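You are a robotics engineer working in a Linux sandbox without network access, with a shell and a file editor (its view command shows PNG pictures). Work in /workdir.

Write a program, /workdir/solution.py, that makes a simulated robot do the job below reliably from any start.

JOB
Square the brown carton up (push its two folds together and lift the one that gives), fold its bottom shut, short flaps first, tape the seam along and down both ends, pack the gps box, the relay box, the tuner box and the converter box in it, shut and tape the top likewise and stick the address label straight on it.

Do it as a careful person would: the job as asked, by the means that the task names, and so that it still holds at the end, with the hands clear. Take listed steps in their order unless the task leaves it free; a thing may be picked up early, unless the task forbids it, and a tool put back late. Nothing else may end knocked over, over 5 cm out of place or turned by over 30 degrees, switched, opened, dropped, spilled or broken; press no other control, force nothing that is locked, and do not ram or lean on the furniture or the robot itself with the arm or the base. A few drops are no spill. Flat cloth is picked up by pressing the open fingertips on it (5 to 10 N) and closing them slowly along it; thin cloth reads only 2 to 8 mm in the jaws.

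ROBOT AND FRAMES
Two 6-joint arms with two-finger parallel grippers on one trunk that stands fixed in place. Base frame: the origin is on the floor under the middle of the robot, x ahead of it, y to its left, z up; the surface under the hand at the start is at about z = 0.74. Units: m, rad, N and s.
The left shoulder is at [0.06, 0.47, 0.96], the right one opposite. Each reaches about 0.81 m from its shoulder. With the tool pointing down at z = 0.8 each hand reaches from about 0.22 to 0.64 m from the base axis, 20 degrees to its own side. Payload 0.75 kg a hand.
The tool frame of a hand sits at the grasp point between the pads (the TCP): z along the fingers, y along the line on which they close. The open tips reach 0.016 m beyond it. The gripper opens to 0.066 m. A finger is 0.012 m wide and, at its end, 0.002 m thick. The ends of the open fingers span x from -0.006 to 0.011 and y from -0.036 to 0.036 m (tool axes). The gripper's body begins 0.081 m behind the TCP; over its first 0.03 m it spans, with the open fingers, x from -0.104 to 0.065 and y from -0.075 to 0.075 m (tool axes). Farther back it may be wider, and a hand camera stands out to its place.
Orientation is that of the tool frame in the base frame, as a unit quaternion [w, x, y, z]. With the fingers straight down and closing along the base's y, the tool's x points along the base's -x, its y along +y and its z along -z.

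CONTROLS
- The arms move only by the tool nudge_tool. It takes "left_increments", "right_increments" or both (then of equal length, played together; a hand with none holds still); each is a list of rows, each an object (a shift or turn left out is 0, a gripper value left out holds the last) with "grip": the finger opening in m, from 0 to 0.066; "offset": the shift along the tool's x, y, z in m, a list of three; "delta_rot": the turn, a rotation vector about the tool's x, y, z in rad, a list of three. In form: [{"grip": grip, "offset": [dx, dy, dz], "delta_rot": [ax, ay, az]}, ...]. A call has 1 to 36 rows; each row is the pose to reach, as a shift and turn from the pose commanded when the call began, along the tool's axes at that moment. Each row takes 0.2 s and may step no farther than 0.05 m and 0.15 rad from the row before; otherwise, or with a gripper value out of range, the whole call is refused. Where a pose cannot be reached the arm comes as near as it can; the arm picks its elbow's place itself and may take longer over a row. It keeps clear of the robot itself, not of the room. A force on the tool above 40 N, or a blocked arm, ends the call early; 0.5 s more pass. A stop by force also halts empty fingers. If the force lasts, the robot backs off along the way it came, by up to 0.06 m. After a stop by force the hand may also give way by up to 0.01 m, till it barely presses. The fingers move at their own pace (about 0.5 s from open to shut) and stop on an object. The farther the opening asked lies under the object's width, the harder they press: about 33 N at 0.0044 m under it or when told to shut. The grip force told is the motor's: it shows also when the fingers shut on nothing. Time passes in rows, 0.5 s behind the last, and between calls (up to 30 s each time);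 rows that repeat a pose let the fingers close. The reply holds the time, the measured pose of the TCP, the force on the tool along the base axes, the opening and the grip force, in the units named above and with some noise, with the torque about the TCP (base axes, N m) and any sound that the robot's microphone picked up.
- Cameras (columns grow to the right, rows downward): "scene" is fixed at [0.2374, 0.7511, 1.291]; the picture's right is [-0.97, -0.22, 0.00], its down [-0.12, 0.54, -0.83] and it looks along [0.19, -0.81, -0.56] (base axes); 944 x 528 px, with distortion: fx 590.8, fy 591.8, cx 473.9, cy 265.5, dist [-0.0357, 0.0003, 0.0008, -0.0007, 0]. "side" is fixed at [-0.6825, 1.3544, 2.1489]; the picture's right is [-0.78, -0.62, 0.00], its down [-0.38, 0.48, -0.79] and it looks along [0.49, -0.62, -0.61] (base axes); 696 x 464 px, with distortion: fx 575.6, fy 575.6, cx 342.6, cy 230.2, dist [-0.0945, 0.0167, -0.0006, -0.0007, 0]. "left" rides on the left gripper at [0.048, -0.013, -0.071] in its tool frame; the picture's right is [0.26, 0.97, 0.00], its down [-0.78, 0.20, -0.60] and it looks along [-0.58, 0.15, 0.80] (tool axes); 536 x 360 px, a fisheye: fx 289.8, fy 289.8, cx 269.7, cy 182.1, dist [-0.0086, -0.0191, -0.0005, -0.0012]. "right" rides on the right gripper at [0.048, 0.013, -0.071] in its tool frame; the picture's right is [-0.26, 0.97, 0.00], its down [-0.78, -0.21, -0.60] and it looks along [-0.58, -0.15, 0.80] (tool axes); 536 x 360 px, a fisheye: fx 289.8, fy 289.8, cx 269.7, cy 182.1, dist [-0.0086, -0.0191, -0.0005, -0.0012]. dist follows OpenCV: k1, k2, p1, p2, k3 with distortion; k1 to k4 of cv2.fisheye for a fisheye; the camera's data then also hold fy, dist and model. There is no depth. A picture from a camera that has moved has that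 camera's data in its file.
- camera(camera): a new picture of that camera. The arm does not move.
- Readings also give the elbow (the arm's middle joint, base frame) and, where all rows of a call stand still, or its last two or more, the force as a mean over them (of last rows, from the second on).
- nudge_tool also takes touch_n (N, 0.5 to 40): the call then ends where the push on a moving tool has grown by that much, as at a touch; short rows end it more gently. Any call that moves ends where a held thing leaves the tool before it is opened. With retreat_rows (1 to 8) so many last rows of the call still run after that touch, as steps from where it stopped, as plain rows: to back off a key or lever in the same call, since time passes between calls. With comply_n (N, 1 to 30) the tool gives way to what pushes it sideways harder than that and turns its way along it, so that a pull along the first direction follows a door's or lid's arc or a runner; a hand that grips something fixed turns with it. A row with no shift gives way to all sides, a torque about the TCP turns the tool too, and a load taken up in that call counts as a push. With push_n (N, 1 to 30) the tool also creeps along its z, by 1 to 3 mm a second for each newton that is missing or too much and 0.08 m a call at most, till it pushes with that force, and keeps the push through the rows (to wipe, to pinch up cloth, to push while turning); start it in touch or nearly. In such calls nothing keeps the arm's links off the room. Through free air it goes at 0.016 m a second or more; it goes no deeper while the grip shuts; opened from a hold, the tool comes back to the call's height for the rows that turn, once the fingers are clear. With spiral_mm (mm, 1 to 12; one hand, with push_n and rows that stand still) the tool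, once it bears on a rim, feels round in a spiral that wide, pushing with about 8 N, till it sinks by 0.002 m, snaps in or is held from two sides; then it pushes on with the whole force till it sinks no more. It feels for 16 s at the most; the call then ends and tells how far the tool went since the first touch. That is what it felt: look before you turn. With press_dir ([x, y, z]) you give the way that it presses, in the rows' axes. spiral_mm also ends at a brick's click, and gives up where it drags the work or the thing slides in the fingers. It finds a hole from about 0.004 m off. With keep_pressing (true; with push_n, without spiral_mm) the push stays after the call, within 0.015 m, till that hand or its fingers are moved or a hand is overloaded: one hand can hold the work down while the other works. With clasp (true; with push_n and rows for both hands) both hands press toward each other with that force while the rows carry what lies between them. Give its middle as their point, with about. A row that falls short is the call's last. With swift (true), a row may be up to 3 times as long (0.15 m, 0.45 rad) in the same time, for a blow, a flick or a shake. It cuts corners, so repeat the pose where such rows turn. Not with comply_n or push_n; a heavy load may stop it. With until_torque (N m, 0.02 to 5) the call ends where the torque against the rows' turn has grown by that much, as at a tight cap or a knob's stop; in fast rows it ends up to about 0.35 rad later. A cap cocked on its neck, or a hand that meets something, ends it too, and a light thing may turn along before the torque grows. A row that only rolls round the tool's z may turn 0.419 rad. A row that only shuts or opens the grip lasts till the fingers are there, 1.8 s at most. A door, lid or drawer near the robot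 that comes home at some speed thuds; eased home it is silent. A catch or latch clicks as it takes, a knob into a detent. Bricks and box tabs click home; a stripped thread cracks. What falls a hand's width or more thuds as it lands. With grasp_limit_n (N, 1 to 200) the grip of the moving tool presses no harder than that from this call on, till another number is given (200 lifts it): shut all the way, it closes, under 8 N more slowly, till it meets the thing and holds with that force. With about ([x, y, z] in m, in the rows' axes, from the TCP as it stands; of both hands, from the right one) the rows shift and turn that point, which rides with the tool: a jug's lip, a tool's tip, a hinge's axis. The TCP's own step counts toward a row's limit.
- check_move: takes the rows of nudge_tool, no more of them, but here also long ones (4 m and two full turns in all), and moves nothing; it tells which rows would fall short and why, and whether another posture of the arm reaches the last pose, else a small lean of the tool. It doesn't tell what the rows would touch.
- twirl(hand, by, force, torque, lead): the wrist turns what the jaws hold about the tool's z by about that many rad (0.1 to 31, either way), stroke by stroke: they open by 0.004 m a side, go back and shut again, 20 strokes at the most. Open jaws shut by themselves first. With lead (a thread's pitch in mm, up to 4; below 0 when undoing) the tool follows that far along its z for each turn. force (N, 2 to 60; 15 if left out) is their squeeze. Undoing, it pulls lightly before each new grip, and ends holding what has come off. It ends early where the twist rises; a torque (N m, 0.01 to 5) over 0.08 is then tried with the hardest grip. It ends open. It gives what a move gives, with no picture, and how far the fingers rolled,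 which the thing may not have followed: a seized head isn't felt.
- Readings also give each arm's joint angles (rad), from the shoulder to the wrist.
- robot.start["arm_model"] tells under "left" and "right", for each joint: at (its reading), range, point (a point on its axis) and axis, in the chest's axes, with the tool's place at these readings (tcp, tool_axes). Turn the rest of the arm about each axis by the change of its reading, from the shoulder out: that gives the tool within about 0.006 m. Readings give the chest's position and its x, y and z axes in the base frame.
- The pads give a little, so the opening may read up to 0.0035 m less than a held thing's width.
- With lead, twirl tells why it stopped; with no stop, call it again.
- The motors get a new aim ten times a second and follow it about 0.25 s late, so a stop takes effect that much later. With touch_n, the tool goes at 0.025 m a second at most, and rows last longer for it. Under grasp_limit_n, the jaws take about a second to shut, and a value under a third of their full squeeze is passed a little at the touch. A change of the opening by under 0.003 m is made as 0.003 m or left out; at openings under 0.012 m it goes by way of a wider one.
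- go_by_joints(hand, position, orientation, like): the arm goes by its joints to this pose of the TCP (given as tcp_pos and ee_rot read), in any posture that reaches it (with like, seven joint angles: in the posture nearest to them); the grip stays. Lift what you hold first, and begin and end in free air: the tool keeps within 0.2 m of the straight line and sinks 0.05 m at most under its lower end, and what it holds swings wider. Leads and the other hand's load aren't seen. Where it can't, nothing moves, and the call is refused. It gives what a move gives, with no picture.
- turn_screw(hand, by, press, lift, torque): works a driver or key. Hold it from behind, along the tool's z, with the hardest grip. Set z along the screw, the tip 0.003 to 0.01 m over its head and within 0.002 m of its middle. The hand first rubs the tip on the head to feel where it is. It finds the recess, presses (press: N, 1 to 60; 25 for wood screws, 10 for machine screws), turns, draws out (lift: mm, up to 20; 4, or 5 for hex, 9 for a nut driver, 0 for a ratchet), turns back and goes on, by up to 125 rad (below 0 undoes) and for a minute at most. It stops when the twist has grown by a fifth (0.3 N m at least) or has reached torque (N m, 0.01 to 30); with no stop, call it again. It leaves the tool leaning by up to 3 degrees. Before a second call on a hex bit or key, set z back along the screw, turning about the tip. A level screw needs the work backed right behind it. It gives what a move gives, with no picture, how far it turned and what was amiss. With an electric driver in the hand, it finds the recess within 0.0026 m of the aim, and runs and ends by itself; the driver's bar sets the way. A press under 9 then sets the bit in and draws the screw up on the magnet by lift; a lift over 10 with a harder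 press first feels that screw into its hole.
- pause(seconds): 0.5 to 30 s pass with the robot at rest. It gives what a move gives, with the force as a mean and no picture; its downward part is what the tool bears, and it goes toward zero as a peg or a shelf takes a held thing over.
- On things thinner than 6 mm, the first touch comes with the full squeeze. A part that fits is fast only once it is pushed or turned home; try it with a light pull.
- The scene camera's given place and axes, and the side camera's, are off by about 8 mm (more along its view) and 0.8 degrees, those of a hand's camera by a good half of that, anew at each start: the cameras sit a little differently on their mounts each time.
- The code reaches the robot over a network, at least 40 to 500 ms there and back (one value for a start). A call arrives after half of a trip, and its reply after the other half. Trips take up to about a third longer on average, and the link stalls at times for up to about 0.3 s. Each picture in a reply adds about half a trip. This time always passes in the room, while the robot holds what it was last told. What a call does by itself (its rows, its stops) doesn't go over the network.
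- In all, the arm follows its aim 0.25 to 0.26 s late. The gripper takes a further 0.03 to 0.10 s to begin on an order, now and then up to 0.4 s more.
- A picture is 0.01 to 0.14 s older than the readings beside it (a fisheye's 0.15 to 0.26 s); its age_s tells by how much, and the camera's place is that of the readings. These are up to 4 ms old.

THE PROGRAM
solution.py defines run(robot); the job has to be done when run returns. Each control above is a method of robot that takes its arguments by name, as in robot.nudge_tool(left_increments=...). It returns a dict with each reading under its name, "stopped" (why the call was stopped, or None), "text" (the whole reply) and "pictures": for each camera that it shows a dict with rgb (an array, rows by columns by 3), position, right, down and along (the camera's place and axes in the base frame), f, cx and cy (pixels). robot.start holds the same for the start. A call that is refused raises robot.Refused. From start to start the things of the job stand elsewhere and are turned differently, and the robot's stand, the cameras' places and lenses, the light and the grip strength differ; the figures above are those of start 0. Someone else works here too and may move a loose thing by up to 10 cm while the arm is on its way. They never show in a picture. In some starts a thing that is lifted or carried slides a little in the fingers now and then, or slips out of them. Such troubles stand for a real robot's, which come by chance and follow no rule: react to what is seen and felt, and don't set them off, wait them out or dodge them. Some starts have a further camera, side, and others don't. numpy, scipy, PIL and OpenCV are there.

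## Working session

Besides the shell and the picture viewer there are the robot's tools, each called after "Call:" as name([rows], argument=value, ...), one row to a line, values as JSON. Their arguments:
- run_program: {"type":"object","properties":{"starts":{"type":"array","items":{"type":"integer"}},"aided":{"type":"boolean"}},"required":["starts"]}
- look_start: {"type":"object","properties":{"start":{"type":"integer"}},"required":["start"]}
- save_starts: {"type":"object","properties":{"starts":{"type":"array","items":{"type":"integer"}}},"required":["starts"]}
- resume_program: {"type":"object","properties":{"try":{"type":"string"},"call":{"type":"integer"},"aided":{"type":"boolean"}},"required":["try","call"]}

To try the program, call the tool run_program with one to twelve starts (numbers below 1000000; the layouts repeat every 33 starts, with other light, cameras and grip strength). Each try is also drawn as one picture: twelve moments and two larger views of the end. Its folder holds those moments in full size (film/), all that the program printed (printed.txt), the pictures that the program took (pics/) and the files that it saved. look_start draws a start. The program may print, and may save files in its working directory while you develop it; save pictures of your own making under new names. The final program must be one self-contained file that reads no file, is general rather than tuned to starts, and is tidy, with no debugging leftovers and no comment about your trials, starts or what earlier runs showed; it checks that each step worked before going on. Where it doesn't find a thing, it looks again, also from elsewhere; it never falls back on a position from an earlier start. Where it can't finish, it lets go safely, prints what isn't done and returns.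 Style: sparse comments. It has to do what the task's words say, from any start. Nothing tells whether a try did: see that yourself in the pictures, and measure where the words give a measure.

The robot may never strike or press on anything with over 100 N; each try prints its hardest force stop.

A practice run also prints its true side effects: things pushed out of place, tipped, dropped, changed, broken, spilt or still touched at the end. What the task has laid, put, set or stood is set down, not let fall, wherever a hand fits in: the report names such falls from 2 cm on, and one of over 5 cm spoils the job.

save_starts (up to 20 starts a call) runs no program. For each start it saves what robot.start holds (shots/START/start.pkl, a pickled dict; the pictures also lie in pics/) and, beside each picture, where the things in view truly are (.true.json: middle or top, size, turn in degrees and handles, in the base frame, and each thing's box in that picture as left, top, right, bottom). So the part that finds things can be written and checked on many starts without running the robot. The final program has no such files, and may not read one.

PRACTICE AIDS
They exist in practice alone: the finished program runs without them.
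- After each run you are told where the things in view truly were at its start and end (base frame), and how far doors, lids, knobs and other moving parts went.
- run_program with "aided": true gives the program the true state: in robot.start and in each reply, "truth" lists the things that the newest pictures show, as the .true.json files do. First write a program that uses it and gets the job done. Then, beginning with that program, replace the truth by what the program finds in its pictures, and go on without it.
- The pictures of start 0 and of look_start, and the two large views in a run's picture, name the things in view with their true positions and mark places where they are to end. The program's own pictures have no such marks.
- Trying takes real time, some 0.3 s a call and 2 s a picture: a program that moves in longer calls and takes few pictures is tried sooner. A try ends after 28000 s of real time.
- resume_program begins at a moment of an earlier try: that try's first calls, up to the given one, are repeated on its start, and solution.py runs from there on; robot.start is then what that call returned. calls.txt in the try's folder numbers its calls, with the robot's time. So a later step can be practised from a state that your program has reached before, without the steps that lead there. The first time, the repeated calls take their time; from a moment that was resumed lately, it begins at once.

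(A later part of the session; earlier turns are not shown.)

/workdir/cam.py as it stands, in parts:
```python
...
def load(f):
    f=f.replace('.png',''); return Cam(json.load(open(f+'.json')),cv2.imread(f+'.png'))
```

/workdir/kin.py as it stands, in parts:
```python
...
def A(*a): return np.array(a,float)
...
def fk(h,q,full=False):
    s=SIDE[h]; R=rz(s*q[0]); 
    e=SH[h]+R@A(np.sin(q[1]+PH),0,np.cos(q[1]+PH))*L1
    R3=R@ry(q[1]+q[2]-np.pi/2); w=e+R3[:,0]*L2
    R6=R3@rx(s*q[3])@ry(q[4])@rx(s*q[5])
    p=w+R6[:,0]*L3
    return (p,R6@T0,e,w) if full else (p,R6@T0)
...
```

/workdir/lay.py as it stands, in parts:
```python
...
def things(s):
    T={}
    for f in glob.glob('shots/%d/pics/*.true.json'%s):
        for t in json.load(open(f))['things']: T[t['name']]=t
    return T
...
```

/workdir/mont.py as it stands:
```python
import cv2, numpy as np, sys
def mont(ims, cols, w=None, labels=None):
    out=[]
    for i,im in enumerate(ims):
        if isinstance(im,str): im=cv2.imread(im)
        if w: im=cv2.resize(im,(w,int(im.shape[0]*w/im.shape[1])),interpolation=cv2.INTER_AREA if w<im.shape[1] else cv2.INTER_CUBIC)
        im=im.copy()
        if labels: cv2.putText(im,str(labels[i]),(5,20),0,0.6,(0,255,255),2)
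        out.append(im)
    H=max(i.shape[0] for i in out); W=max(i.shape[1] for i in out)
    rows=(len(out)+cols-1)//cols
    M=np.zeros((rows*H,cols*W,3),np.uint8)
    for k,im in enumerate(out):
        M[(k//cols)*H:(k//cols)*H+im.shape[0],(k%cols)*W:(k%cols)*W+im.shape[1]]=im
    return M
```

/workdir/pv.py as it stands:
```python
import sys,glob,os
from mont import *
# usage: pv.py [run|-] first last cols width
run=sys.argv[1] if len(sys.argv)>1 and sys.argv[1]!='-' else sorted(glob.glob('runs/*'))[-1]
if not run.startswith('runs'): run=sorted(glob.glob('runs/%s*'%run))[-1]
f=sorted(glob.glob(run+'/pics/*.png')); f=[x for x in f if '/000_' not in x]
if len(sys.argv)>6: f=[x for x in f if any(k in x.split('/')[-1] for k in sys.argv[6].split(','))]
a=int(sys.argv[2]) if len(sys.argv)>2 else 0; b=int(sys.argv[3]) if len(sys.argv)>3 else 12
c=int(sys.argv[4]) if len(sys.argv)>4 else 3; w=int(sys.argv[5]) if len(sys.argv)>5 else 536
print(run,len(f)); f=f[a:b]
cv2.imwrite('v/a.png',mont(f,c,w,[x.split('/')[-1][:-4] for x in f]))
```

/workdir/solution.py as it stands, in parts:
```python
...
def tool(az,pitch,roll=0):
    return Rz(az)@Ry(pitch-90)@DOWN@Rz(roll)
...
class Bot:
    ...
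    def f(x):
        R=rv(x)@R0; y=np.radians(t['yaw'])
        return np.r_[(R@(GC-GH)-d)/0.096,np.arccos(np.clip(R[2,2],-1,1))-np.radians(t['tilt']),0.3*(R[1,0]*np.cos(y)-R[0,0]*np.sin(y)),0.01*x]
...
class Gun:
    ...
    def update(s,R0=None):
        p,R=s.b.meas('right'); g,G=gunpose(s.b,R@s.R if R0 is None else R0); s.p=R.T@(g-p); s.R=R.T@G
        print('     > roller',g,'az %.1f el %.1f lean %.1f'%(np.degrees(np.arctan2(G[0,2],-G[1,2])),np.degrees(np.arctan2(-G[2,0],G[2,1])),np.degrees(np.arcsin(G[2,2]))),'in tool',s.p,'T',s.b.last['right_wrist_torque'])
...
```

View /workdir/v/a.png

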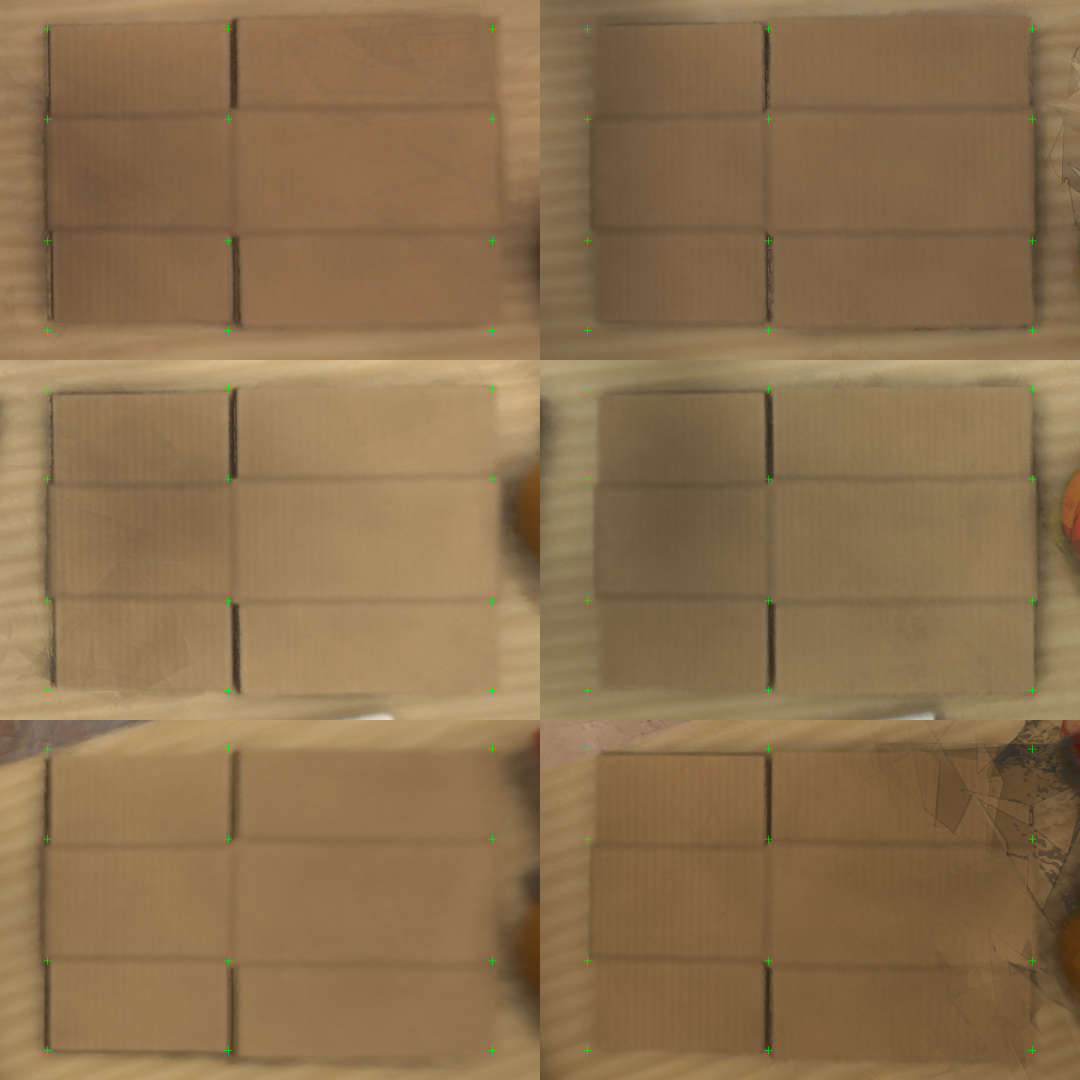

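```bash
cd /workdir
cat > core.py <<'EOF'
import cv2
import numpy as np
from numpy.linalg import norm
from scipy.spatial.transform import Rotation

HANDS = ("left", "right")
UP = np.array([0.0, 0.0, 1.0])


class Failed(Exception):
    pass


# ---------------------------------------------------------------- geometry

def vec(*a):
    return np.array(a, float)


def unit(v):
    return v / norm(v, axis=-1, keepdims=True)


def wrap(deg, period=360):
    return (deg + period / 2) % period - period / 2


def cos(deg):
    return np.cos(np.radians(deg))


def sin(deg):
    return np.sin(np.radians(deg))


def rot(v):
    return cv2.Rodrigues(np.asarray(v, float))[0]


def rotvec(R):
    return Rotation.from_matrix(R).as_rotvec()


def Rx(deg):
    c, s = cos(deg), sin(deg)
    return np.array([[1, 0, 0], [0, c, -s], [0, s, c]])


def Ry(deg):
    c, s = cos(deg), sin(deg)
    return np.array([[c, 0, s], [0, 1, 0], [-s, 0, c]])


def Rz(deg):
    c, s = cos(deg), sin(deg)
    return np.array([[c, -s, 0], [s, c, 0], [0, 0, 1]])


def pose(p=(0, 0, 0), R=np.eye(3)):
    T = np.eye(4)
    T[:3, :3], T[:3, 3] = R, p
    return T


def inv(T):
    return pose(-T[:3, :3].T @ T[:3, 3], T[:3, :3].T)


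def apply(T, points):
    return np.asarray(points, float) @ T[:3, :3].T + T[:3, 3]


def shifted(T, d):
    return pose(T[:3, 3] + d, T[:3, :3])


def heading(v):
    return np.degrees(np.arctan2(v[1], v[0]))


def blend(A, B, t):
    Ra = A[:3, :3]
    return pose(A[:3, 3] * (1 - t) + B[:3, 3] * t, Ra @ rot(rotvec(Ra.T @ B[:3, :3]) * t))


def gap(A, B):
    return norm(A[:3, 3] - B[:3, 3]), norm(rotvec(A[:3, :3].T @ B[:3, :3]))


def pointing(azimuth, pitch, roll=0):
    """Tool attitude; at roll 0 the jaws close level and the camera is underneath."""
    return Rz(azimuth) @ Ry(pitch + 90) @ Rz(roll)


def tips_at(p, R, side=0.0):
    """Tool pose that puts the finger ends, or a point `side` along the jaws from them, at p."""
    return pose(p - R @ vec(0, side, TIP), R)


# -------------------------------------------------------------- kinematics

SIDE = {"left": -1, "right": 1}
SHOULDER = {"left": vec(0.06, 0.47, 0.96), "right": vec(0.06, -0.47, 0.96)}
UPPER, FORE, HAND = np.hypot(0.3, 0.05955), 0.3, 0.1997
CRANK = np.arctan2(0.05955, 0.3)
LOW = vec(-3.05, -1.81, 0.04, -3.05, -1.83, -3.05)
HIGH = vec(3.05, 1.22, 3.10, 3.05, 2.19, 3.05)
TIP, OPEN = 0.016, 0.066
# Where the soft joints come to rest beside their aim: under gravity, and by friction.
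SAG = vec(0, 0.013, 0.011, 0, -0.002, 0)
DRAG = vec(0.0022, 0.0095, 0.008, 0.002, 0.004, 0.003)


def forward(hand, q):
    s, d = SIDE[hand], np.degrees(q)
    waist = Rz(s * d[0])
    elbow = SHOULDER[hand] + UPPER * waist @ vec(np.sin(q[1] + CRANK), 0, np.cos(q[1] + CRANK))
    fore = waist @ Ry(d[1] + d[2] - 90)
    R = fore @ Rx(s * d[3]) @ Ry(d[4]) @ Rx(s * d[5]) @ Ry(90)
    return pose(elbow + FORE * fore[:, 0] + HAND * R[:, 2], R)


def inverse(hand, T, flip=1):
    s, R = SIDE[hand], T[:3, :3]
    w = T[:3, 3] - HAND * R[:, 2] - SHOULDER[hand]
    d = norm(w)
    if not 0.08 < d < UPPER + FORE - 0.002:
        return None
    yaw = np.arctan2(w[1], w[0])
    q1 = np.arccos(w[2] / d) - np.arccos((UPPER ** 2 + d * d - FORE ** 2) / (2 * UPPER * d)) - CRANK
    q2 = np.pi + CRANK - np.arccos((UPPER ** 2 + FORE ** 2 - d * d) / (2 * UPPER * FORE))
    M = (Rz(np.degrees(yaw)) @ Ry(np.degrees(q1 + q2) - 90)).T @ R @ Ry(-90)
    return vec(s * yaw, q1, q2, s * np.arctan2(flip * M[1, 0], -flip * M[2, 0]),
               flip * np.arccos(np.clip(M[0, 0], -1, 1)), s * np.arctan2(flip * M[0, 1], flip * M[0, 2]))


class Arm:
    """One arm. Poses are true ones: the readings corrected by `offsets` and `shift`."""

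    def __init__(self, hand):
        self.hand = hand
        self.offsets, self.shift = np.zeros(6), np.zeros(3)
        self.trim, self.slip = np.zeros(6), np.zeros(6)
        self.mount = self.read = self.aim = self.sent = self.width = self.force = None

    def true_pose(self, q):
        return shifted(forward(self.hand, q + self.offsets), self.shift)

    def joints(self, T):
        q = inverse(self.hand, shifted(T, -self.shift))
        if q is None:
            return None
        q = q - self.offsets
        return q if np.all(q > LOW + 0.02) and np.all(q < HIGH - 0.02) else None

    def need(self, T):
        q = self.joints(T)
        if q is None:
            raise Failed("the %s hand cannot reach %s" % (self.hand, T[:3, 3].round(3)))
        return q

    @property
    def at(self):
        return self.true_pose(self.read)

    @property
    def goal(self):
        return self.true_pose(self.aim)

    @property
    def lag(self):
        return self.goal[:3, 3] - self.at[:3, 3]

    def command(self, q):
        self.slip = np.clip(self.slip + (q - self.aim) / 0.004, -1, 1)
        self.aim = q
        return forward(self.hand, q - SAG + DRAG * self.slip + self.trim)


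class Bot:
    def __init__(self, robot):
        self.robot = robot
        self.arm = {h: Arm(h) for h in HANDS}
        self.left, self.right = self.arm["left"], self.arm["right"]
        self.take(robot.start)
        for h in HANDS:
            self.sync(h)

    def take(self, reply):
        self.reply = reply
        for h, arm in self.arm.items():
            arm.read = np.delete(reply[h + "_joint angles"], 2)
            arm.width = reply[h + "_gripper_width"]
            arm.force = np.array(reply[h + "_ft_force"])

    def sync(self, hand):
        """Rows count from the commanded pose, so give the arm a known one where it stands."""
        arm = self.arm[hand]
        arm.aim, arm.slip, arm.trim = arm.read, np.zeros(6), np.zeros(6)
        arm.sent = arm.command(arm.read)
        x, y, z, w = Rotation.from_matrix(arm.sent[:3, :3]).as_quat().tolist()
        self.take(self.robot.go_by_joints(hand=hand, position=arm.sent[:3, 3].tolist(), orientation=[w, x, y, z],
                                          like=np.insert(arm.read, 2, 0).tolist()))

    def play(self, rows):
        """rows: for each hand, equally many (joints, grip)."""
        for first in range(0, len(next(iter(rows.values()))), 36):
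            call = {}
            for h, part in rows.items():
                arm, base = self.arm[h], inv(self.arm[h].sent)
                call[h + "_increments"] = out = []
                for q, grip in part[first:first + 36]:
                    arm.sent = arm.command(q)
                    step = base @ arm.sent
                    out.append({"offset": step[:3, 3].tolist(), "delta_rot": rotvec(step[:3, :3]).tolist()})
                    if grip is not None:
                        out[-1]["grip"] = float(grip)
            self.take(self.robot.nudge_tool(**call))
            why = self.reply["stopped"] or next((k for k in self.reply if "out of reach" in k), None)
            if why:
                for h in rows:
                    self.sync(h)
                raise Failed(why)

    def move(self, speed=0.17, by_joints=False, hold=1, **paths):
        """Each hand gets a pose, a (pose, grip) or a list of them; the hands pass their waypoints together."""
        paths = {h: [w if isinstance(w, tuple) else (w, None) for w in (p if isinstance(p, list) else [p])]
                 for h, p in paths.items()}
        rows = {h: [] for h in paths}
        last = {h: self.arm[h].aim for h in paths}
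        for k in range(max(map(len, paths.values()))):
            ends = {h: p[min(k, len(p) - 1)] for h, p in paths.items()}
            legs = {h: self.leg(self.arm[h], last[h], T, by_joints) for h, (T, _) in ends.items()}
            n = max(self.rows_needed(self.arm[h], leg, speed) for h, leg in legs.items())
            for h, leg in legs.items():
                rows[h] += [(leg((i + 1) / n), ends[h][1]) for i in range(n)]
                last[h] = rows[h][-1][0]
        self.play({h: r + r[-1:] * hold for h, r in rows.items()})

    @staticmethod
    def leg(arm, q0, T, by_joints):
        q1, T0 = arm.need(T), arm.true_pose(q0)
        if by_joints:
            return lambda t: q0 + (q1 - q0) * t
        return lambda t: arm.need(blend(T0, T, t))

    @staticmethod
    def rows_needed(arm, leg, speed):
        qs = [leg(t) for t in np.linspace(0, 1, 7)]
        Ts = [forward(arm.hand, q) for q in qs]
        far, turn = 6 * np.max([gap(a, b) for a, b in zip(Ts, Ts[1:])], axis=0)
        swing = 6 * np.abs(np.diff(qs, axis=0)).max()
        if swing > 6 * 2.5:
            raise Failed("the %s wrist would pass its limit" % arm.hand)
        return max(1, int(np.ceil(max(far / (0.2 * speed), turn / 0.11, swing / 0.2) - 0.05)))

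    def settle(self, *hands, tol=0.001):
        """In free air, trim away what is left between aim and reading."""
        for _ in range(2):
            arms = [self.arm[h] for h in hands if norm(self.arm[h].lag) > tol]
            for arm in arms:
                arm.trim = np.clip(arm.trim + 0.8 * (arm.aim - arm.read), -0.03, 0.03)
            if arms:
                self.play({arm.hand: [(arm.aim, None)] * 2 for arm in arms})
EOF
cat > dev.py <<'EOF'


# ------------------------------------------------------------ development only
import pickle, glob, traceback
np.set_printoptions(precision=4, suppress=True, linewidth=200)
CAL34 = {'left': (vec(1.5, 1.2, -2.2, 15., -17.3, 32.) / 1000, vec(0, 0.0005, 0.0016)),
         'right': (vec(-1.8, -2.4, -1.8, -12.8, 7.9, 40.7) / 1000, vec(0, 0.002, -0.0016))}
TRUTH = {}
STATES = []


class Spy:
    def __init__(s, robot):
        s.r, s.start, s.Refused, s.n, s.t = robot, robot.start, robot.Refused, 0, 0
        s.note(robot.start)

    def note(s, r):
        for t in r.get('truth', []): TRUTH[t['name']] = t
        s.fresh = r.get('truth', [])
        s.t = r.get('t', s.t)

    def __getattr__(s, k):
        def call(**kw):
            r = getattr(s.r, k)(**kw); s.n += 1; s.note(r)
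            extra = {k: v for k, v in r.items() if k not in s.start and 'allow a turn' not in k and 'mean' not in k and 'so far' not in k}
            if extra and k == 'nudge_tool': print('EXTRA', extra)
            return r
        return call


def short(name):
    return ''.join('k' if w == 'back' else w[0] for w in name.split()[2:])


def show(b, tag='', hands=HANDS):
    o = '%s [%d t%.0f]' % (tag, b.robot.n, b.robot.t)
    for h in hands:
        a = b.arm[h]; o += ' %s lag%s F%s' % (h[0], (a.lag * 1000).round().astype(int), a.force.round().astype(int))
    T = sorted(b.robot.fresh, key=lambda t: t['name'])
    o += ' | ' + ' '.join('%s=%.0f' % (short(t['name']), t['now']) for t in T if 'now' in t and abs(t['now']) > 1.5 and short(t['name']) not in ('kw',))
    print(o, *['%s y%s t%s' % (t['centre'], t['yaw'], t['tilt']) for t in T if t['name'] == 'brown carton'])
    r = b.robot; b.robot = None; rep = b.reply; b.reply = None
    STATES.append((r.n, tag, pickle.dumps(b.__dict__), dict(TRUTH))); b.robot, b.reply = r, rep


def snap(b, *names):
    for n in names: b.robot.camera(camera=n)


def fresh(robot, cls=None):
    b = (cls or Bot)(Spy(robot))
    for h in HANDS: b.arm[h].offsets, b.arm[h].shift = CAL34[h]
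    return b


def resumed(robot, run, n, cls=None):
    S = pickle.load(open(glob.glob('/workdir/runs/%s*/states.pkl' % run)[0], 'rb'))
    STATES.extend(e for e in S if e[0] <= n); e = STATES[-1]; assert e[0] == n, [x[0] for x in S]
    b = object.__new__(cls or Bot); b.__dict__.update(pickle.loads(e[2])); TRUTH.update(e[3])
    b.robot = Spy(robot); b.robot.n = n; b.reply = robot.start
    return b


def safe(f):
    def run(robot):
        try: f(robot)
        except Exception: print(traceback.format_exc()[-500:])
        finally: pickle.dump(STATES, open('states.pkl', 'wb'))
    return run


def carton_truth():
    t = TRUTH['brown carton']; c = t['centre']
    return pose((c[0], c[1], 0.74), Rz(t['yaw'] + 90))
EOF
cat > e4.py <<'EOF'
def arc(C, a, pitch, sink=0.008, push=0.0):
    "right hand open, its lower pad on the right fold; C = frame at the front wall's middle"
    fold = vec(0, -0.11 - 0.15 * cos(a) - 0.002 + push, 0.004 + 0.15 * sin(a))
    R = pointing(90, pitch, 90)
    s = 1 if R[1, 1] < 0 else -1
    return C @ tips_at(fold + R[:, 2] * sink, R, s * 0.033)
@safe
def run(robot):
    b = fresh(robot); snap(b, 'scene')
    C = carton_truth()
    RL = pointing(-90, 72)
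    def L(y, z, p=72): return C @ tips_at(vec(0, y, z), pointing(-90, p))
    b.move(by_joints=True, left=(L(0.125, 0.12), 0), right=(shifted(arc(C, 2, 72, 0.007, -0.010), vec(0, 0, 0.12)), OPEN)); show(b, 'above')
    b.move(left=L(0.125, 0.012), right=shifted(arc(C, 2, 72, 0.007, -0.010), vec(0, 0, 0.01))); b.settle(*HANDS); show(b, 'low')
    snap(b, 'left', 'right')
    b.move(speed=0.03, left=L(0.125, 0.001), right=arc(C, 2, 72, 0.008, -0.010)); show(b, 'table')
    b.move(speed=0.03, left=L(0.110, 0.001), right=arc(C, 2, 72, 0.008, 0.006)); show(b, 'preload')
    for a in (10, 20, 30, 40, 50):
        b.move(speed=0.04, right=arc(C, a, 72, 0.008, 0.006)); show(b, 'arc %d' % a)
    snap(b, 'scene')
EOF
cat > mk <<'EOF'
#!/bin/bash
cat core.py dev.py $@ > solution.py
EOF
./mk e4.py; python3 -c "
from solution import *
print(pointing(0,90), pointing(90,72,90))
import kin
print(np.abs(kin.tool(30,50,20)-pointing(30,50,20)).max())
q=vec(.3,.2,1.5,.4,1,.5); print(inverse('left',forward('left',q)), kin.fk('left',q)[0], forward('left',q)[:3,3])
"
```

```text
[[-1.  0.  0.]
 [ 0.  1.  0.]
 [-0.  0. -1.]] [[-1.     -0.      0.    ]
 [ 0.      0.9511  0.309 ]
 [-0.      0.309  -0.9511]]Traceback (most recent call last):
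  File "<string>", line 5, in <module>
    print(np.abs(kin.tool(30,50,20)-pointing(30,50,20)).max())
                 ^^^^^^^^
AttributeError: module 'kin' has no attribute 'tool'
```

Call:
run_program(starts=[34], aided=true)

```text
start 34: the program ran to its end; ended at 6 s after 4 calls; force stops 0; side effects: none; picture: runs/027_start34/film.png
truly, at the start (base frame, m): brown carton middle [0.462, 0.041, 0.742], turned -86.0 degrees; gps box middle [0.508, 0.296, 0.76], turned 106.0 degrees; brown carton inside top [0.418, 0.038, 0.818], turned -86.0 degrees; relay box middle [0.475, 0.381, 0.757], turned 106.0 degrees; tuner box middle [0.39, 0.26, 0.756], turned 106.0 degrees; converter box middle [0.358, 0.347, 0.762], turned 106.0 degrees; address label middle [0.334, -0.519, 0.815], turned -104.0 degrees; brown carton back bottom flap middle [0.385, -0.115, 0.751], turned to 0.0 degrees (shut 90.0, open 0.0); brown carton front bottom flap middle [0.373, 0.034, 0.742], turned to 0.0 degrees (shut 90.0, open 0.0); brown carton left bottom flap middle [0.375, 0.07, 0.748], turned to 0.0 degrees (shut 90.0, open 0.0); brown carton right bottom flap middle [0.392, -0.15, 0.744], turned to -0.0 degrees (shut 90.0, open 0.0); black order tray middle [0.43, 0.321, 0.747], turned 106.0 degrees; brown carton back wall middle [0.474, -0.108, 0.751], turned to 178.0 degrees (shut 90.0, open 0.0); brown carton left wall middle [0.459, 0.076, 0.748], turned to 2.0 degrees (shut 90.0, open 0.0); brown carton left top flap middle [0.544, 0.083, 0.748], turned to 0.0 degrees (shut 90.0, open 0.0); brown carton back top flap middle [0.562, -0.101, 0.751], turned to 0.0 degrees (shut 90.0, open 0.0)
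truly, at the end (base frame, m): brown carton middle [0.462, 0.041, 0.742], turned -86.0 degrees; gps box middle [0.508, 0.296, 0.76], turned 106.0 degrees; brown carton inside top [0.418, 0.038, 0.818], turned -86.0 degrees; relay box middle [0.475, 0.381, 0.757], turned 106.0 degrees; tuner box middle [0.39, 0.26, 0.756], turned 106.0 degrees; converter box middle [0.358, 0.347, 0.762], turned 106.0 degrees; address label middle [0.334, -0.519, 0.815], turned -104.0 degrees; red tape gun middle [0.431, -0.304, 0.769], turned -2.0 degrees; brown carton left wall middle [0.459, 0.076, 0.748], turned to 2.0 degrees (shut 90.0, open 0.0); brown carton back wall middle [0.474, -0.108, 0.751], turned to 178.0 degrees (shut 90.0, open 0.0); brown carton right bottom flap middle [0.392, -0.15, 0.744], turned to -0.0 degrees (shut 90.0, open 0.0); brown carton left bottom flap middle [0.375, 0.07, 0.748], turned to 0.0 degrees (shut 90.0, open 0.0); brown carton left top flap middle [0.544, 0.083, 0.748], turned to 0.0 degrees (shut 90.0, open 0.0); brown carton back bottom flap middle [0.385, -0.115, 0.751], turned to 0.0 degrees (shut 90.0, open 0.0); brown carton back top flap middle [0.562, -0.101, 0.751], turned to 0.0 degrees (shut 90.0, open 0.0); black order tray middle [0.43, 0.321, 0.747], turned 106.0 degrees
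truly, parts that move: brown carton back bottom flap turns from 90 (shut) to 0 (open) degrees: 0 at the start, 0 to 0 on the way, 0 at the end; brown carton front bottom flap turns from 90 (shut) to 0 (open) degrees: 0 at the start, 0 to 0 on the way, 0 at the end; brown carton left bottom flap turns from 90 (shut) to 0 (open) degrees: 0 at the start, 0 to 0 on the way, 0 at the end; brown carton right bottom flap turns from 90 (shut) to 0 (open) degrees: -0 at the start, -0 to -0 on the way, -0 at the end; brown carton back wall turns from 90 (shut) to 0 (open) degrees: 178 at the start, 178 to 178 on the way, 178 at the end; brown carton left wall turns from 90 (shut) to 0 (open) degrees: 2 at the start, 2 to 2 on the way, 2 at the end; brown carton left top flap turns from 90 (shut) to 0 (open) degrees: 0 at the start, 0 to 0 on the way, 0 at the end; brown carton back top flap turns from 90 (shut) to 0 (open) degrees: 0 at the start, 0 to 0 on the way, 0 at the end
above [4 t6] l lag[0 0 0] F[-1  0  1] r lag[0 1 4] F[ 5  3 -2] | lw=2 [0.462, 0.041, 0.742] y-86.0 t0
(C, 2, 72, 0.007, -0.010), vec(0, 0, 0.12)), OPEN)); show(b, 'above')
                                                                                                                            ~~~~^^^^^^^^^^^^
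  File "solution.py", line 307, in show
    STATES.append((r.n, tag, pickle.dumps(b.__dict__), dict(TRUTH))); b.robot, b.reply = r, rep
                             ~~~~~~~~~~~~^^^^^^^^^^^^
_pickle.PicklingError: Can't pickle <class '<run_path>.Arm'>: import of module '<run_path>' failed
```

```bash
cd /workdir; python3 - <<'EOF'
s=open('dev.py').read()
s=s.replace("pickle.dumps(b.__dict__)","dumps(b.__dict__)").replace("pickle.loads(e[2])","loads(e[2])")
s=s.replace("class Spy:",'''import io
class Pk(pickle.Pickler):
    def persistent_id(s, o): return o.__name__ if isinstance(o, type) and globals().get(o.__name__) is o and o.__module__ == __name__ else None
class Upk(pickle.Unpickler):
    def persistent_load(s, n): return globals()[n]
def dumps(o):
    f = io.BytesIO(); Pk(f, 2).dump(o); return f.getvalue()
def loads(d): return Upk(io.BytesIO(d)).load()


class Spy:''')
open('dev.py','w').write(s)
EOF
cat > dry.py <<'EOF'
# kinematic dry run of solution.py:  dry.py [run call]
import sys,pickle,glob,runpy,numpy as np,os
G=runpy.run_path('/workdir/solution.py'); globals().update(G)
class Fake:
    class Refused(Exception): pass
    def __init__(s):
        s.start=pickle.load(open('/workdir/shots/1/start.pkl','rb')); s.t=0
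        import lay; s.truth=list(lay.things(1).values())
        s.q={h:np.delete(s.start[h+'_joint angles'],2) for h in HANDS}; s.g={h:0.066 for h in HANDS}
        s.cmd={h:forward(h,s.q[h]) for h in HANDS}
        if len(sys.argv)>2:
            e=[e for e in pickle.load(open(glob.glob('/workdir/runs/%s*/states.pkl'%sys.argv[1])[0],'rb')) if e[0]<=int(sys.argv[2])][-1]
            d=loads(e[2]); s.truth=list(e[3].values())
            for h in HANDS: s.q[h]=d['arm'][h].read; s.cmd[h]=d['arm'][h].sent
        s.start=s.reply()
    def reply(s):
        r=dict(s.start); r.update(t=s.t,truth=s.truth,stopped=None)
        for h in HANDS: r[h+'_joint angles']=np.insert(s.q[h],2,0).tolist(); r[h+'_gripper_width']=s.g[h]
        return r
    def go(s,h,T):
        c=[inverse(h,T,f) for f in (1,-1)]
        if c[0] is None: print('DRY out of reach',h,T[:3,3]); return
        q=min(c,key=lambda q:np.abs(q-s.q[h]).sum())+SAG
        if np.abs(q-s.q[h]).max()>0.3: print('DRY jump',h,s.q[h],q)
        if abs(q[4])<0.2: print('DRY near singular',h,q)
        s.q[h]=q; s.cmd[h]=T
    def go_by_joints(s,hand,position,orientation,like):
        w,x,y,z=orientation; s.go(hand,pose(position,Rotation.from_quat([x,y,z,w]).as_matrix())); s.t+=1; return s.reply()
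    def nudge_tool(s,**k):
        for h in HANDS:
            rows=k.get(h+'_increments'); T0=s.cmd[h]
            for r in rows or []:
                T=T0@pose(r['offset'],rot(r['delta_rot'])); d=gap(T,s.cmd[h])
                if d[0]>0.05 or d[1]>0.15: print('DRY row too long',h,d)
                s.go(h,T); s.g[h]=r.get('grip',s.g[h])
            if rows: n=len(rows)
        s.t+=n*0.2+0.7; return s.reply()
    def camera(s,**k): return s.reply()
    def pause(s,**k): return s.reply()
f=Fake(); os.chdir('/tmp'); run(f)
EOF
./mk e4.py; python3 dry.py | cut -c1-150
```

```text
above [4 t6] l lag[-3  1  2] F[0 0 0] r lag[2 2 7] F[0 0 0] | lw=2 [0.462, 0.041, 0.742] y-86.0 t0
low [7 t10] l lag[0 0 0] F[0 0 0] r lag[0 0 0] F[0 0 0] | lw=2 [0.462, 0.041, 0.742] y-86.0 t0
table [10 t11] l lag[-1  0  0] F[0 0 0] r lag[0 0 0] F[0 0 0] | lw=2 [0.462, 0.041, 0.742] y-86.0 t0
preload [11 t13] l lag[-2  4 -4] F[0 0 0] r lag[-3 -4 -4] F[0 0 0] | lw=2 [0.462, 0.041, 0.742] y-86.0 t0
arc 10 [12 t14] l lag[-2  4 -4] F[0 0 0] r lag[ -5  -5 -13] F[0 0 0] | lw=2 [0.462, 0.041, 0.742] y-86.0 t0
arc 20 [13 t16] l lag[-2  4 -4] F[0 0 0] r lag[ -4  -5 -14] F[0 0 0] | lw=2 [0.462, 0.041, 0.742] y-86.0 t0
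arc 30 [14 t18] l lag[-2  4 -4] F[0 0 0] r lag[ -4  -4 -14] F[0 0 0] | lw=2 [0.462, 0.041, 0.742] y-86.0 t0
arc 40 [15 t19] l lag[-2  4 -4] F[0 0 0] r lag[ -3  -4 -14] F[0 0 0] | lw=2 [0.462, 0.041, 0.742] y-86.0 t0
arc 50 [16 t21] l lag[-2  4 -4] F[0 0 0] r lag[ -2  -3 -10] F[0 0 0] | lw=2 [0.462, 0.041, 0.742] y-86.0 t0
```

Call:
run_program(starts=[34], aided=true)

```text
start 34: the program ran to its end; ended at 20 s after 17 calls; force stops 0; side effects: none; picture: runs/028_start34/film.png
truly, at the start (base frame, m): brown carton middle [0.462, 0.041, 0.742], turned -86.0 degrees; gps box middle [0.508, 0.296, 0.76], turned 106.0 degrees; brown carton inside top [0.418, 0.038, 0.818], turned -86.0 degrees; relay box middle [0.475, 0.381, 0.757], turned 106.0 degrees; tuner box middle [0.39, 0.26, 0.756], turned 106.0 degrees; converter box middle [0.358, 0.347, 0.762], turned 106.0 degrees; address label middle [0.334, -0.519, 0.815], turned -104.0 degrees; brown carton back bottom flap middle [0.385, -0.115, 0.751], turned to 0.0 degrees (shut 90.0, open 0.0); brown carton front bottom flap middle [0.373, 0.034, 0.742], turned to 0.0 degrees (shut 90.0, open 0.0); brown carton left bottom flap middle [0.375, 0.07, 0.748], turned to 0.0 degrees (shut 90.0, open 0.0); brown carton right bottom flap middle [0.392, -0.15, 0.744], turned to -0.0 degrees (shut 90.0, open 0.0); black order tray middle [0.43, 0.321, 0.747], turned 106.0 degrees; brown carton back wall middle [0.474, -0.108, 0.751], turned to 178.0 degrees (shut 90.0, open 0.0); brown carton left wall middle [0.459, 0.076, 0.748], turned to 2.0 degrees (shut 90.0, open 0.0); brown carton left top flap middle [0.544, 0.083, 0.748], turned to 0.0 degrees (shut 90.0, open 0.0); brown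 carton back top flap middle [0.562, -0.101, 0.751], turned to 0.0 degrees (shut 90.0, open 0.0)
truly, at the end (base frame, m): brown carton middle [0.463, 0.035, 0.742], turned -87.0 degrees; gps box middle [0.508, 0.296, 0.76], turned 106.0 degrees; brown carton inside top [0.418, 0.032, 0.818], turned -87.0 degrees; relay box middle [0.475, 0.381, 0.757], turned 106.0 degrees; tuner box middle [0.39, 0.26, 0.756], turned 106.0 degrees; converter box middle [0.358, 0.347, 0.762], turned 106.0 degrees; address label middle [0.334, -0.519, 0.815], turned -104.0 degrees; brown carton left wall middle [0.461, 0.07, 0.748], turned to 2.0 degrees (shut 90.0, open 0.0); brown carton back wall middle [0.471, -0.115, 0.751], turned to 178.0 degrees (shut 90.0, open 0.0); brown carton left top flap middle [0.546, 0.074, 0.748], turned to 0.0 degrees (shut 90.0, open 0.0); brown carton left bottom flap middle [0.376, 0.065, 0.748], turned to 0.0 degrees (shut 90.0, open 0.0); brown carton right bottom flap middle [0.388, -0.154, 0.744], turned to 0.1 degrees (shut 90.0, open 0.0); brown carton back top flap middle [0.56, -0.11, 0.751], turned to 0.0 degrees (shut 90.0, open 0.0); brown carton back bottom flap middle [0.382, -0.12, 0.751], turned to 0.0 degrees (shut 90.0, open 0.0); brown carton front top flap middle [0.552, 0.04, 0.742], turned to 0.0 degrees (shut 90.0, open 0.0); black order tray middle [0.43, 0.321, 0.747], turned 106.0 degrees
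truly, parts that move: brown carton back bottom flap turns from 90 (shut) to 0 (open) degrees: 0 at the start, 0 to 0 on the way, 0 at the end; brown carton front bottom flap turns from 90 (shut) to 0 (open) degrees: 0 at the start, 0 to 0 on the way, 0 at the end; brown carton left bottom flap turns from 90 (shut) to 0 (open) degrees: 0 at the start, 0 to 0 on the way, 0 at the end; brown carton right bottom flap turns from 90 (shut) to 0 (open) degrees: -0 at the start, -0 to 0.1 on the way, 0.1 at the end; brown carton back wall turns from 90 (shut) to 0 (open) degrees: 178 at the start, 178 to 178 on the way, 178 at the end; brown carton left wall turns from 90 (shut) to 0 (open) degrees: 2 at the start, 2 to 2 on the way, 2 at the end; brown carton left top flap turns from 90 (shut) to 0 (open) degrees: 0 at the start, 0 to 0 on the way, 0 at the end; brown carton back top flap turns from 90 (shut) to 0 (open) degrees: 0 at the start, 0 to 0 on the way, 0 at the end
above [4 t6] l lag[0 0 0] F[-1  0  1] r lag[0 1 4] F[ 5  3 -2] | lw=2 [0.462, 0.041, 0.742] y-86.0 t0
low [7 t9] l lag[1 0 1] F[2 0 1] r lag[-3 -9 -9] F[ 5  9 26] | lw=2 [0.462, 0.041, 0.742] y-86.0 t0
table [10 t11] l lag[ 1  0 -3] F[-7  5 14] r lag[ -4 -11 -18] F[ 2  8 29] | lw=2 [0.462, 0.041, 0.742] y-86.0 t0
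preload [11 t12] l lag[-5 -9 -4] F[-5  5  2] r lag[-3 -3 -6] F[-2  3 21] | lw=2 [0.462, 0.041, 0.746] y-86.0 t2
arc 10 [12 t13] l lag[-6 -9 -4] F[-8  9 11] r lag[ 1  8 14] F[ 3  1 -1] | lw=2 [0.463, 0.035, 0.746] y-87.0 t2
arc 20 [13 t15] l lag[-5 -8 -3] F[-7  8 10] r lag[ 4 15 22] F[ 0 -1 -2] | lw=2 [0.463, 0.035, 0.742] y-87.0 t0
arc 30 [14 t16] l lag[-5 -8 -3] F[-7  8  9] r lag[ 3 15 23] F[ 0  1 -4] | lw=2 [0.463, 0.035, 0.742] y-87.0 t0
arc 40 [15 t18] l lag[-6 -7 -3] F[-5  7  9] r lag[ 1 14 23] F[ 0  0 -3] | lw=2 [0.463, 0.035, 0.742] y-87.0 t0
arc 50 [16 t20] l lag[-6 -7 -3] F[-5  6  8] r lag[ 0 14 22] F[-2 -2 -2] | lw=2 [0.463, 0.035, 0.742] y-87.0 t0
```

```bash
cd /workdir; python3 pv.py - 0 4 2 700
```

```text
runs/028_start34 4
```

View /workdir/v/a.png

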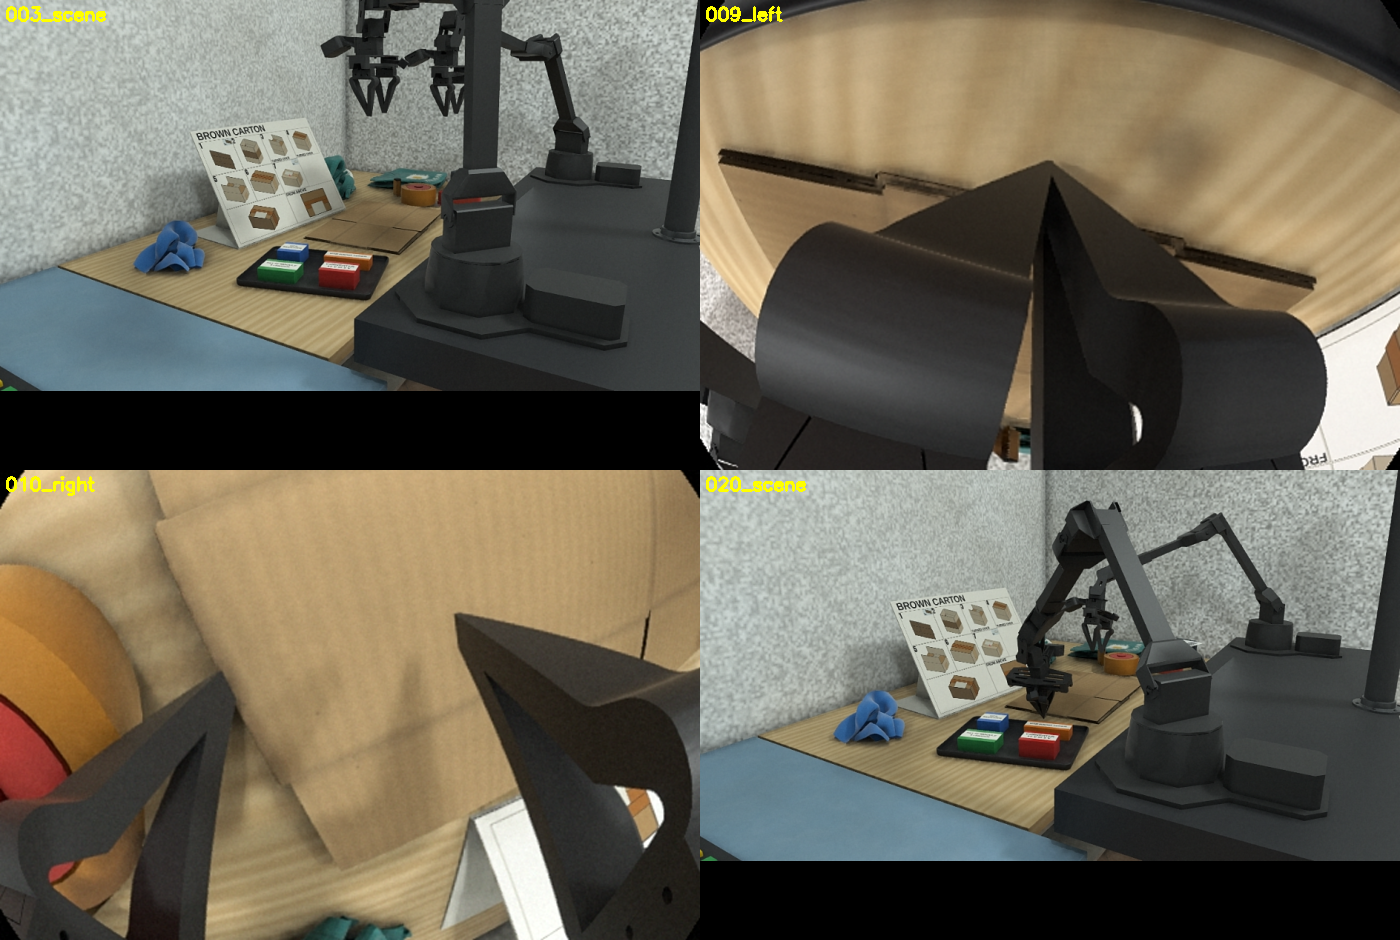

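```bash
cd /workdir; cat > e4.py <<'EOF'
def notch(C, a, pitch, sink=0.008, push=0.0):
    "right hand open, its lower pad on the right fold; C = frame at the front wall's middle"
    fold = vec(0, -0.11 - 0.15 * cos(a) - 0.002 + push, 0.004 + 0.15 * sin(a))
    R = pointing(90, pitch, 90)
    s = 1 if R[1, 1] < 0 else -1
    return C @ tips_at(fold + R[:, 2] * sink, R, s * 0.033)
@safe
def run(robot):
    b = fresh(robot); snap(b, 'scene')
    C = carton_truth(); G = pose((0.40, 0.05, 0.74))
    def P(C, y, z, az): return C @ tips_at(vec(0, y, z), pointing(az, 75))
    b.move(by_joints=True, left=(P(C, 0.05, 0.10, -90), OPEN), right=(P(C, -0.17, 0.10, 90), OPEN)); show(b, 'above')
    b.move(left=P(C, 0.05, 0.025, -90), right=P(C, -0.17, 0.025, 90))
    b.move(speed=0.04, left=P(C, 0.05, 0.008, -90), right=P(C, -0.17, 0.010, 90)); show(b, 'press')
    b.move(speed=0.08, left=P(G, 0.05, 0.008, -90), right=P(G, -0.17, 0.010, 90)); show(b, 'drag')
    b.move(left=P(G, 0.05, 0.05, -90), right=P(G, -0.17, 0.05, 90)); show(b, 'up')
    C = carton_truth()
    def L(y, z, p=72, d=0): return shifted(C, vec(0, -d, 0)) @ tips_at(vec(0, y, z), pointing(-90, p))
    b.move(left=(L(0.125, 0.05), 0), right=(shifted(notch(C, 2, 72, 0.007, -0.010), vec(0, 0, 0.05)), OPEN)); show(b, 'above')
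    b.move(left=L(0.125, 0.012), right=shifted(notch(C, 2, 72, 0.007, -0.010), vec(0, 0, 0.01))); show(b, 'low')
    b.move(speed=0.03, left=L(0.125, 0.002), right=notch(C, 2, 72, 0.008, -0.010)); show(b, 'table')
    b.move(speed=0.03, left=L(0.110, 0.002), right=notch(C, 2, 72, 0.008, 0.006)); show(b, 'preload')
    snap(b, 'left', 'right')
    for a in (10, 20, 30, 40, 50):
        b.move(speed=0.04, right=notch(C, a, 72, 0.008, 0.006)); show(b, 'arc %d' % a)
    snap(b, 'scene')
EOF
./mk e4.py; python3 dry.py | grep -v lag
```

```text
(no output)
```

Call:
run_program(starts=[34], aided=true)

```text
start 34: the program ran to its end; ended at 27 s after 20 calls; force stops 0; side effects: pc carton left is still touched; picture: runs/029_start34/film.png
truly, at the start (base frame, m): brown carton middle [0.462, 0.041, 0.742], turned -86.0 degrees; gps box middle [0.508, 0.296, 0.76], turned 106.0 degrees; brown carton inside top [0.418, 0.038, 0.818], turned -86.0 degrees; relay box middle [0.475, 0.381, 0.757], turned 106.0 degrees; tuner box middle [0.39, 0.26, 0.756], turned 106.0 degrees; converter box middle [0.358, 0.347, 0.762], turned 106.0 degrees; address label middle [0.334, -0.519, 0.815], turned -104.0 degrees; brown carton back bottom flap middle [0.385, -0.115, 0.751], turned to 0.0 degrees (shut 90.0, open 0.0); brown carton front bottom flap middle [0.373, 0.034, 0.742], turned to 0.0 degrees (shut 90.0, open 0.0); brown carton left bottom flap middle [0.375, 0.07, 0.748], turned to 0.0 degrees (shut 90.0, open 0.0); brown carton right bottom flap middle [0.392, -0.15, 0.744], turned to -0.0 degrees (shut 90.0, open 0.0); black order tray middle [0.43, 0.321, 0.747], turned 106.0 degrees; brown carton back wall middle [0.474, -0.108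, 0.751], turned to 178.0 degrees (shut 90.0, open 0.0); brown carton left wall middle [0.459, 0.076, 0.748], turned to 2.0 degrees (shut 90.0, open 0.0); brown carton left top flap middle [0.544, 0.083, 0.748], turned to 0.0 degrees (shut 90.0, open 0.0); brown carton back top flap middle [0.562, -0.101, 0.751], turned to 0.0 degrees (shut 90.0, open 0.0)
truly, at the end (base frame, m): brown carton middle [0.411, 0.052, 0.742], turned -89.0 degrees; gps box middle [0.508, 0.296, 0.76], turned 106.0 degrees; brown carton inside top [0.366, 0.051, 0.819], turned -89.0 degrees; relay box middle [0.475, 0.381, 0.757], turned 106.0 degrees; tuner box middle [0.39, 0.26, 0.756], turned 106.0 degrees; converter box middle [0.358, 0.347, 0.762], turned 106.0 degrees; address label middle [0.334, -0.519, 0.815], turned -104.0 degrees; brown carton left wall middle [0.41, 0.087, 0.748], turned to 2.0 degrees (shut 90.0, open 0.0); brown carton left top flap middle [0.495, 0.089, 0.748], turned to 0.0 degrees (shut 90.0, open 0.0); brown carton left bottom flap middle [0.325, 0.085, 0.748], turned to 0.0 degrees (shut 90.0, open 0.0); brown carton back wall middle [0.414, -0.098, 0.751], turned to 178.0 degrees (shut 90.0, open 0.0); brown carton front top flap middle [0.499, 0.054, 0.742], turned to 0.0 degrees (shut 90.0, open 0.0); brown carton front bottom flap middle [0.322, 0.05, 0.742], turned to 0.1 degrees (shut 90.0, open 0.0); brown carton back bottom flap middle [0.325, -0.1, 0.751], turned to 0.0 degrees (shut 90.0, open 0.0); black order tray middle [0.43, 0.321, 0.747], turned 106.0 degrees; brown carton back top flap middle [0.503, -0.096, 0.751], turned to 0.0 degrees (shut 90.0, open 0.0)
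truly, parts that move: brown carton back bottom flap turns from 90 (shut) to 0 (open) degrees: 0 at the start, 0 to 0 on the way, 0 at the end; brown carton front bottom flap turns from 90 (shut) to 0 (open) degrees: 0 at the start, 0 to 0.1 on the way, 0.1 at the end; brown carton left bottom flap turns from 90 (shut) to 0 (open) degrees: 0 at the start, 0 to 0 on the way, 0 at the end; brown carton right bottom flap turns from 90 (shut) to 0 (open) degrees: -0 at the start, -0 to -0 on the way, 0 at the end; brown carton back wall turns from 90 (shut) to 0 (open) degrees: 178 at the start, 178 to 178 on the way, 178 at the end; brown carton left wall turns from 90 (shut) to 0 (open) degrees: 2 at the start, 2 to 2 on the way, 2 at the end; brown carton left top flap turns from 90 (shut) to 0 (open) degrees: 0 at the start, 0 to 0 on the way, 0 at the end; brown carton back top flap turns from 90 (shut) to 0 (open) degrees: 0 at the start, 0 to 0 on the way, 0 at the end
above [4 t6] l lag[-1  0  0] F[-3  2  1] r lag[-1  1  2] F[1 1 0] | lw=2 [0.462, 0.041, 0.742] y-86.0 t0
press [6 t9] l lag[-2  0 -5] F[-4  3 12] r lag[-2  1 -5] F[-2 -3 10] | lw=2 [0.462, 0.041, 0.742] y-86.0 t0
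drag [7 t10] l lag[-9 -2 -5] F[ 5 -2  4] r lag[-10   3  -6] F[6 1 4] | lw=2 [0.413, 0.049, 0.742] y-89.0 t0
up [8 t12] l lag[1 0 5] F[ 0  0 -2] r lag[ 2 -1  3] F[ 0 -1 -2] | lw=2 [0.411, 0.049, 0.742] y-89.0 t0
above [9 t15] l lag[-1  0  3] F[ 4 -3 -3] r lag[-1  0  2] F[ 4  2 -1] | lw=2 [0.411, 0.049, 0.742] y-89.0 t0
low [10 t16] l lag[-1 -1 -1] F[0 0 1] r lag[ 0 -3 -3] F[-1  2  7] | lw=2 [0.411, 0.049, 0.742] y-89.0 t0
table [11 t18] l lag[-1 -2 -3] F[-3  4 10] r lag[ 1 -3 -2] F[-2  1  4] | lw=2 [0.411, 0.049, 0.742] y-89.0 t0
preload [12 t19] l lag[-6 -9 -3] F[-7 10 13] r lag[-1  0  0] F[-4 -3  2] | lw=2 [0.411, 0.055, 0.742] y-89.0 t0
arc 10 [15 t21] l lag[-7 -8 -2] F[-6  9 11] r lag[0 1 3] F[ 0  0 -3] | lw=2 [0.411, 0.056, 0.742] y-89.0 t0
arc 20 [16 t22] l lag[-7 -7 -3] F[-5  8  8] r lag[0 1 4] F[ 0  0 -3] | lw=2 [0.411, 0.056, 0.742] y-89.0 t0
arc 30 [17 t24] l lag[-6 -5 -3] F[-2  6  8] r lag[-1  1  3] F[ 0  0 -3] | lw=2 [0.411, 0.054, 0.742] y-89.0 t0
arc 40 [18 t25] l lag[-6 -4 -2] F[-1  3  6] r lag[0 0 3] F[ 0  0 -3] | lw=2 [0.411, 0.053, 0.742] y-89.0 t0
arc 50 [19 t27] l lag[-5 -3 -2] F[-2  3  5] r lag[0 0 3] F[-1 -1 -3] | lw=2 [0.411, 0.052, 0.742] y-89.0 t0
```

```bash
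cd /workdir; python3 pv.py - 1 3 2 800
```

```text
runs/029_start34 4
```

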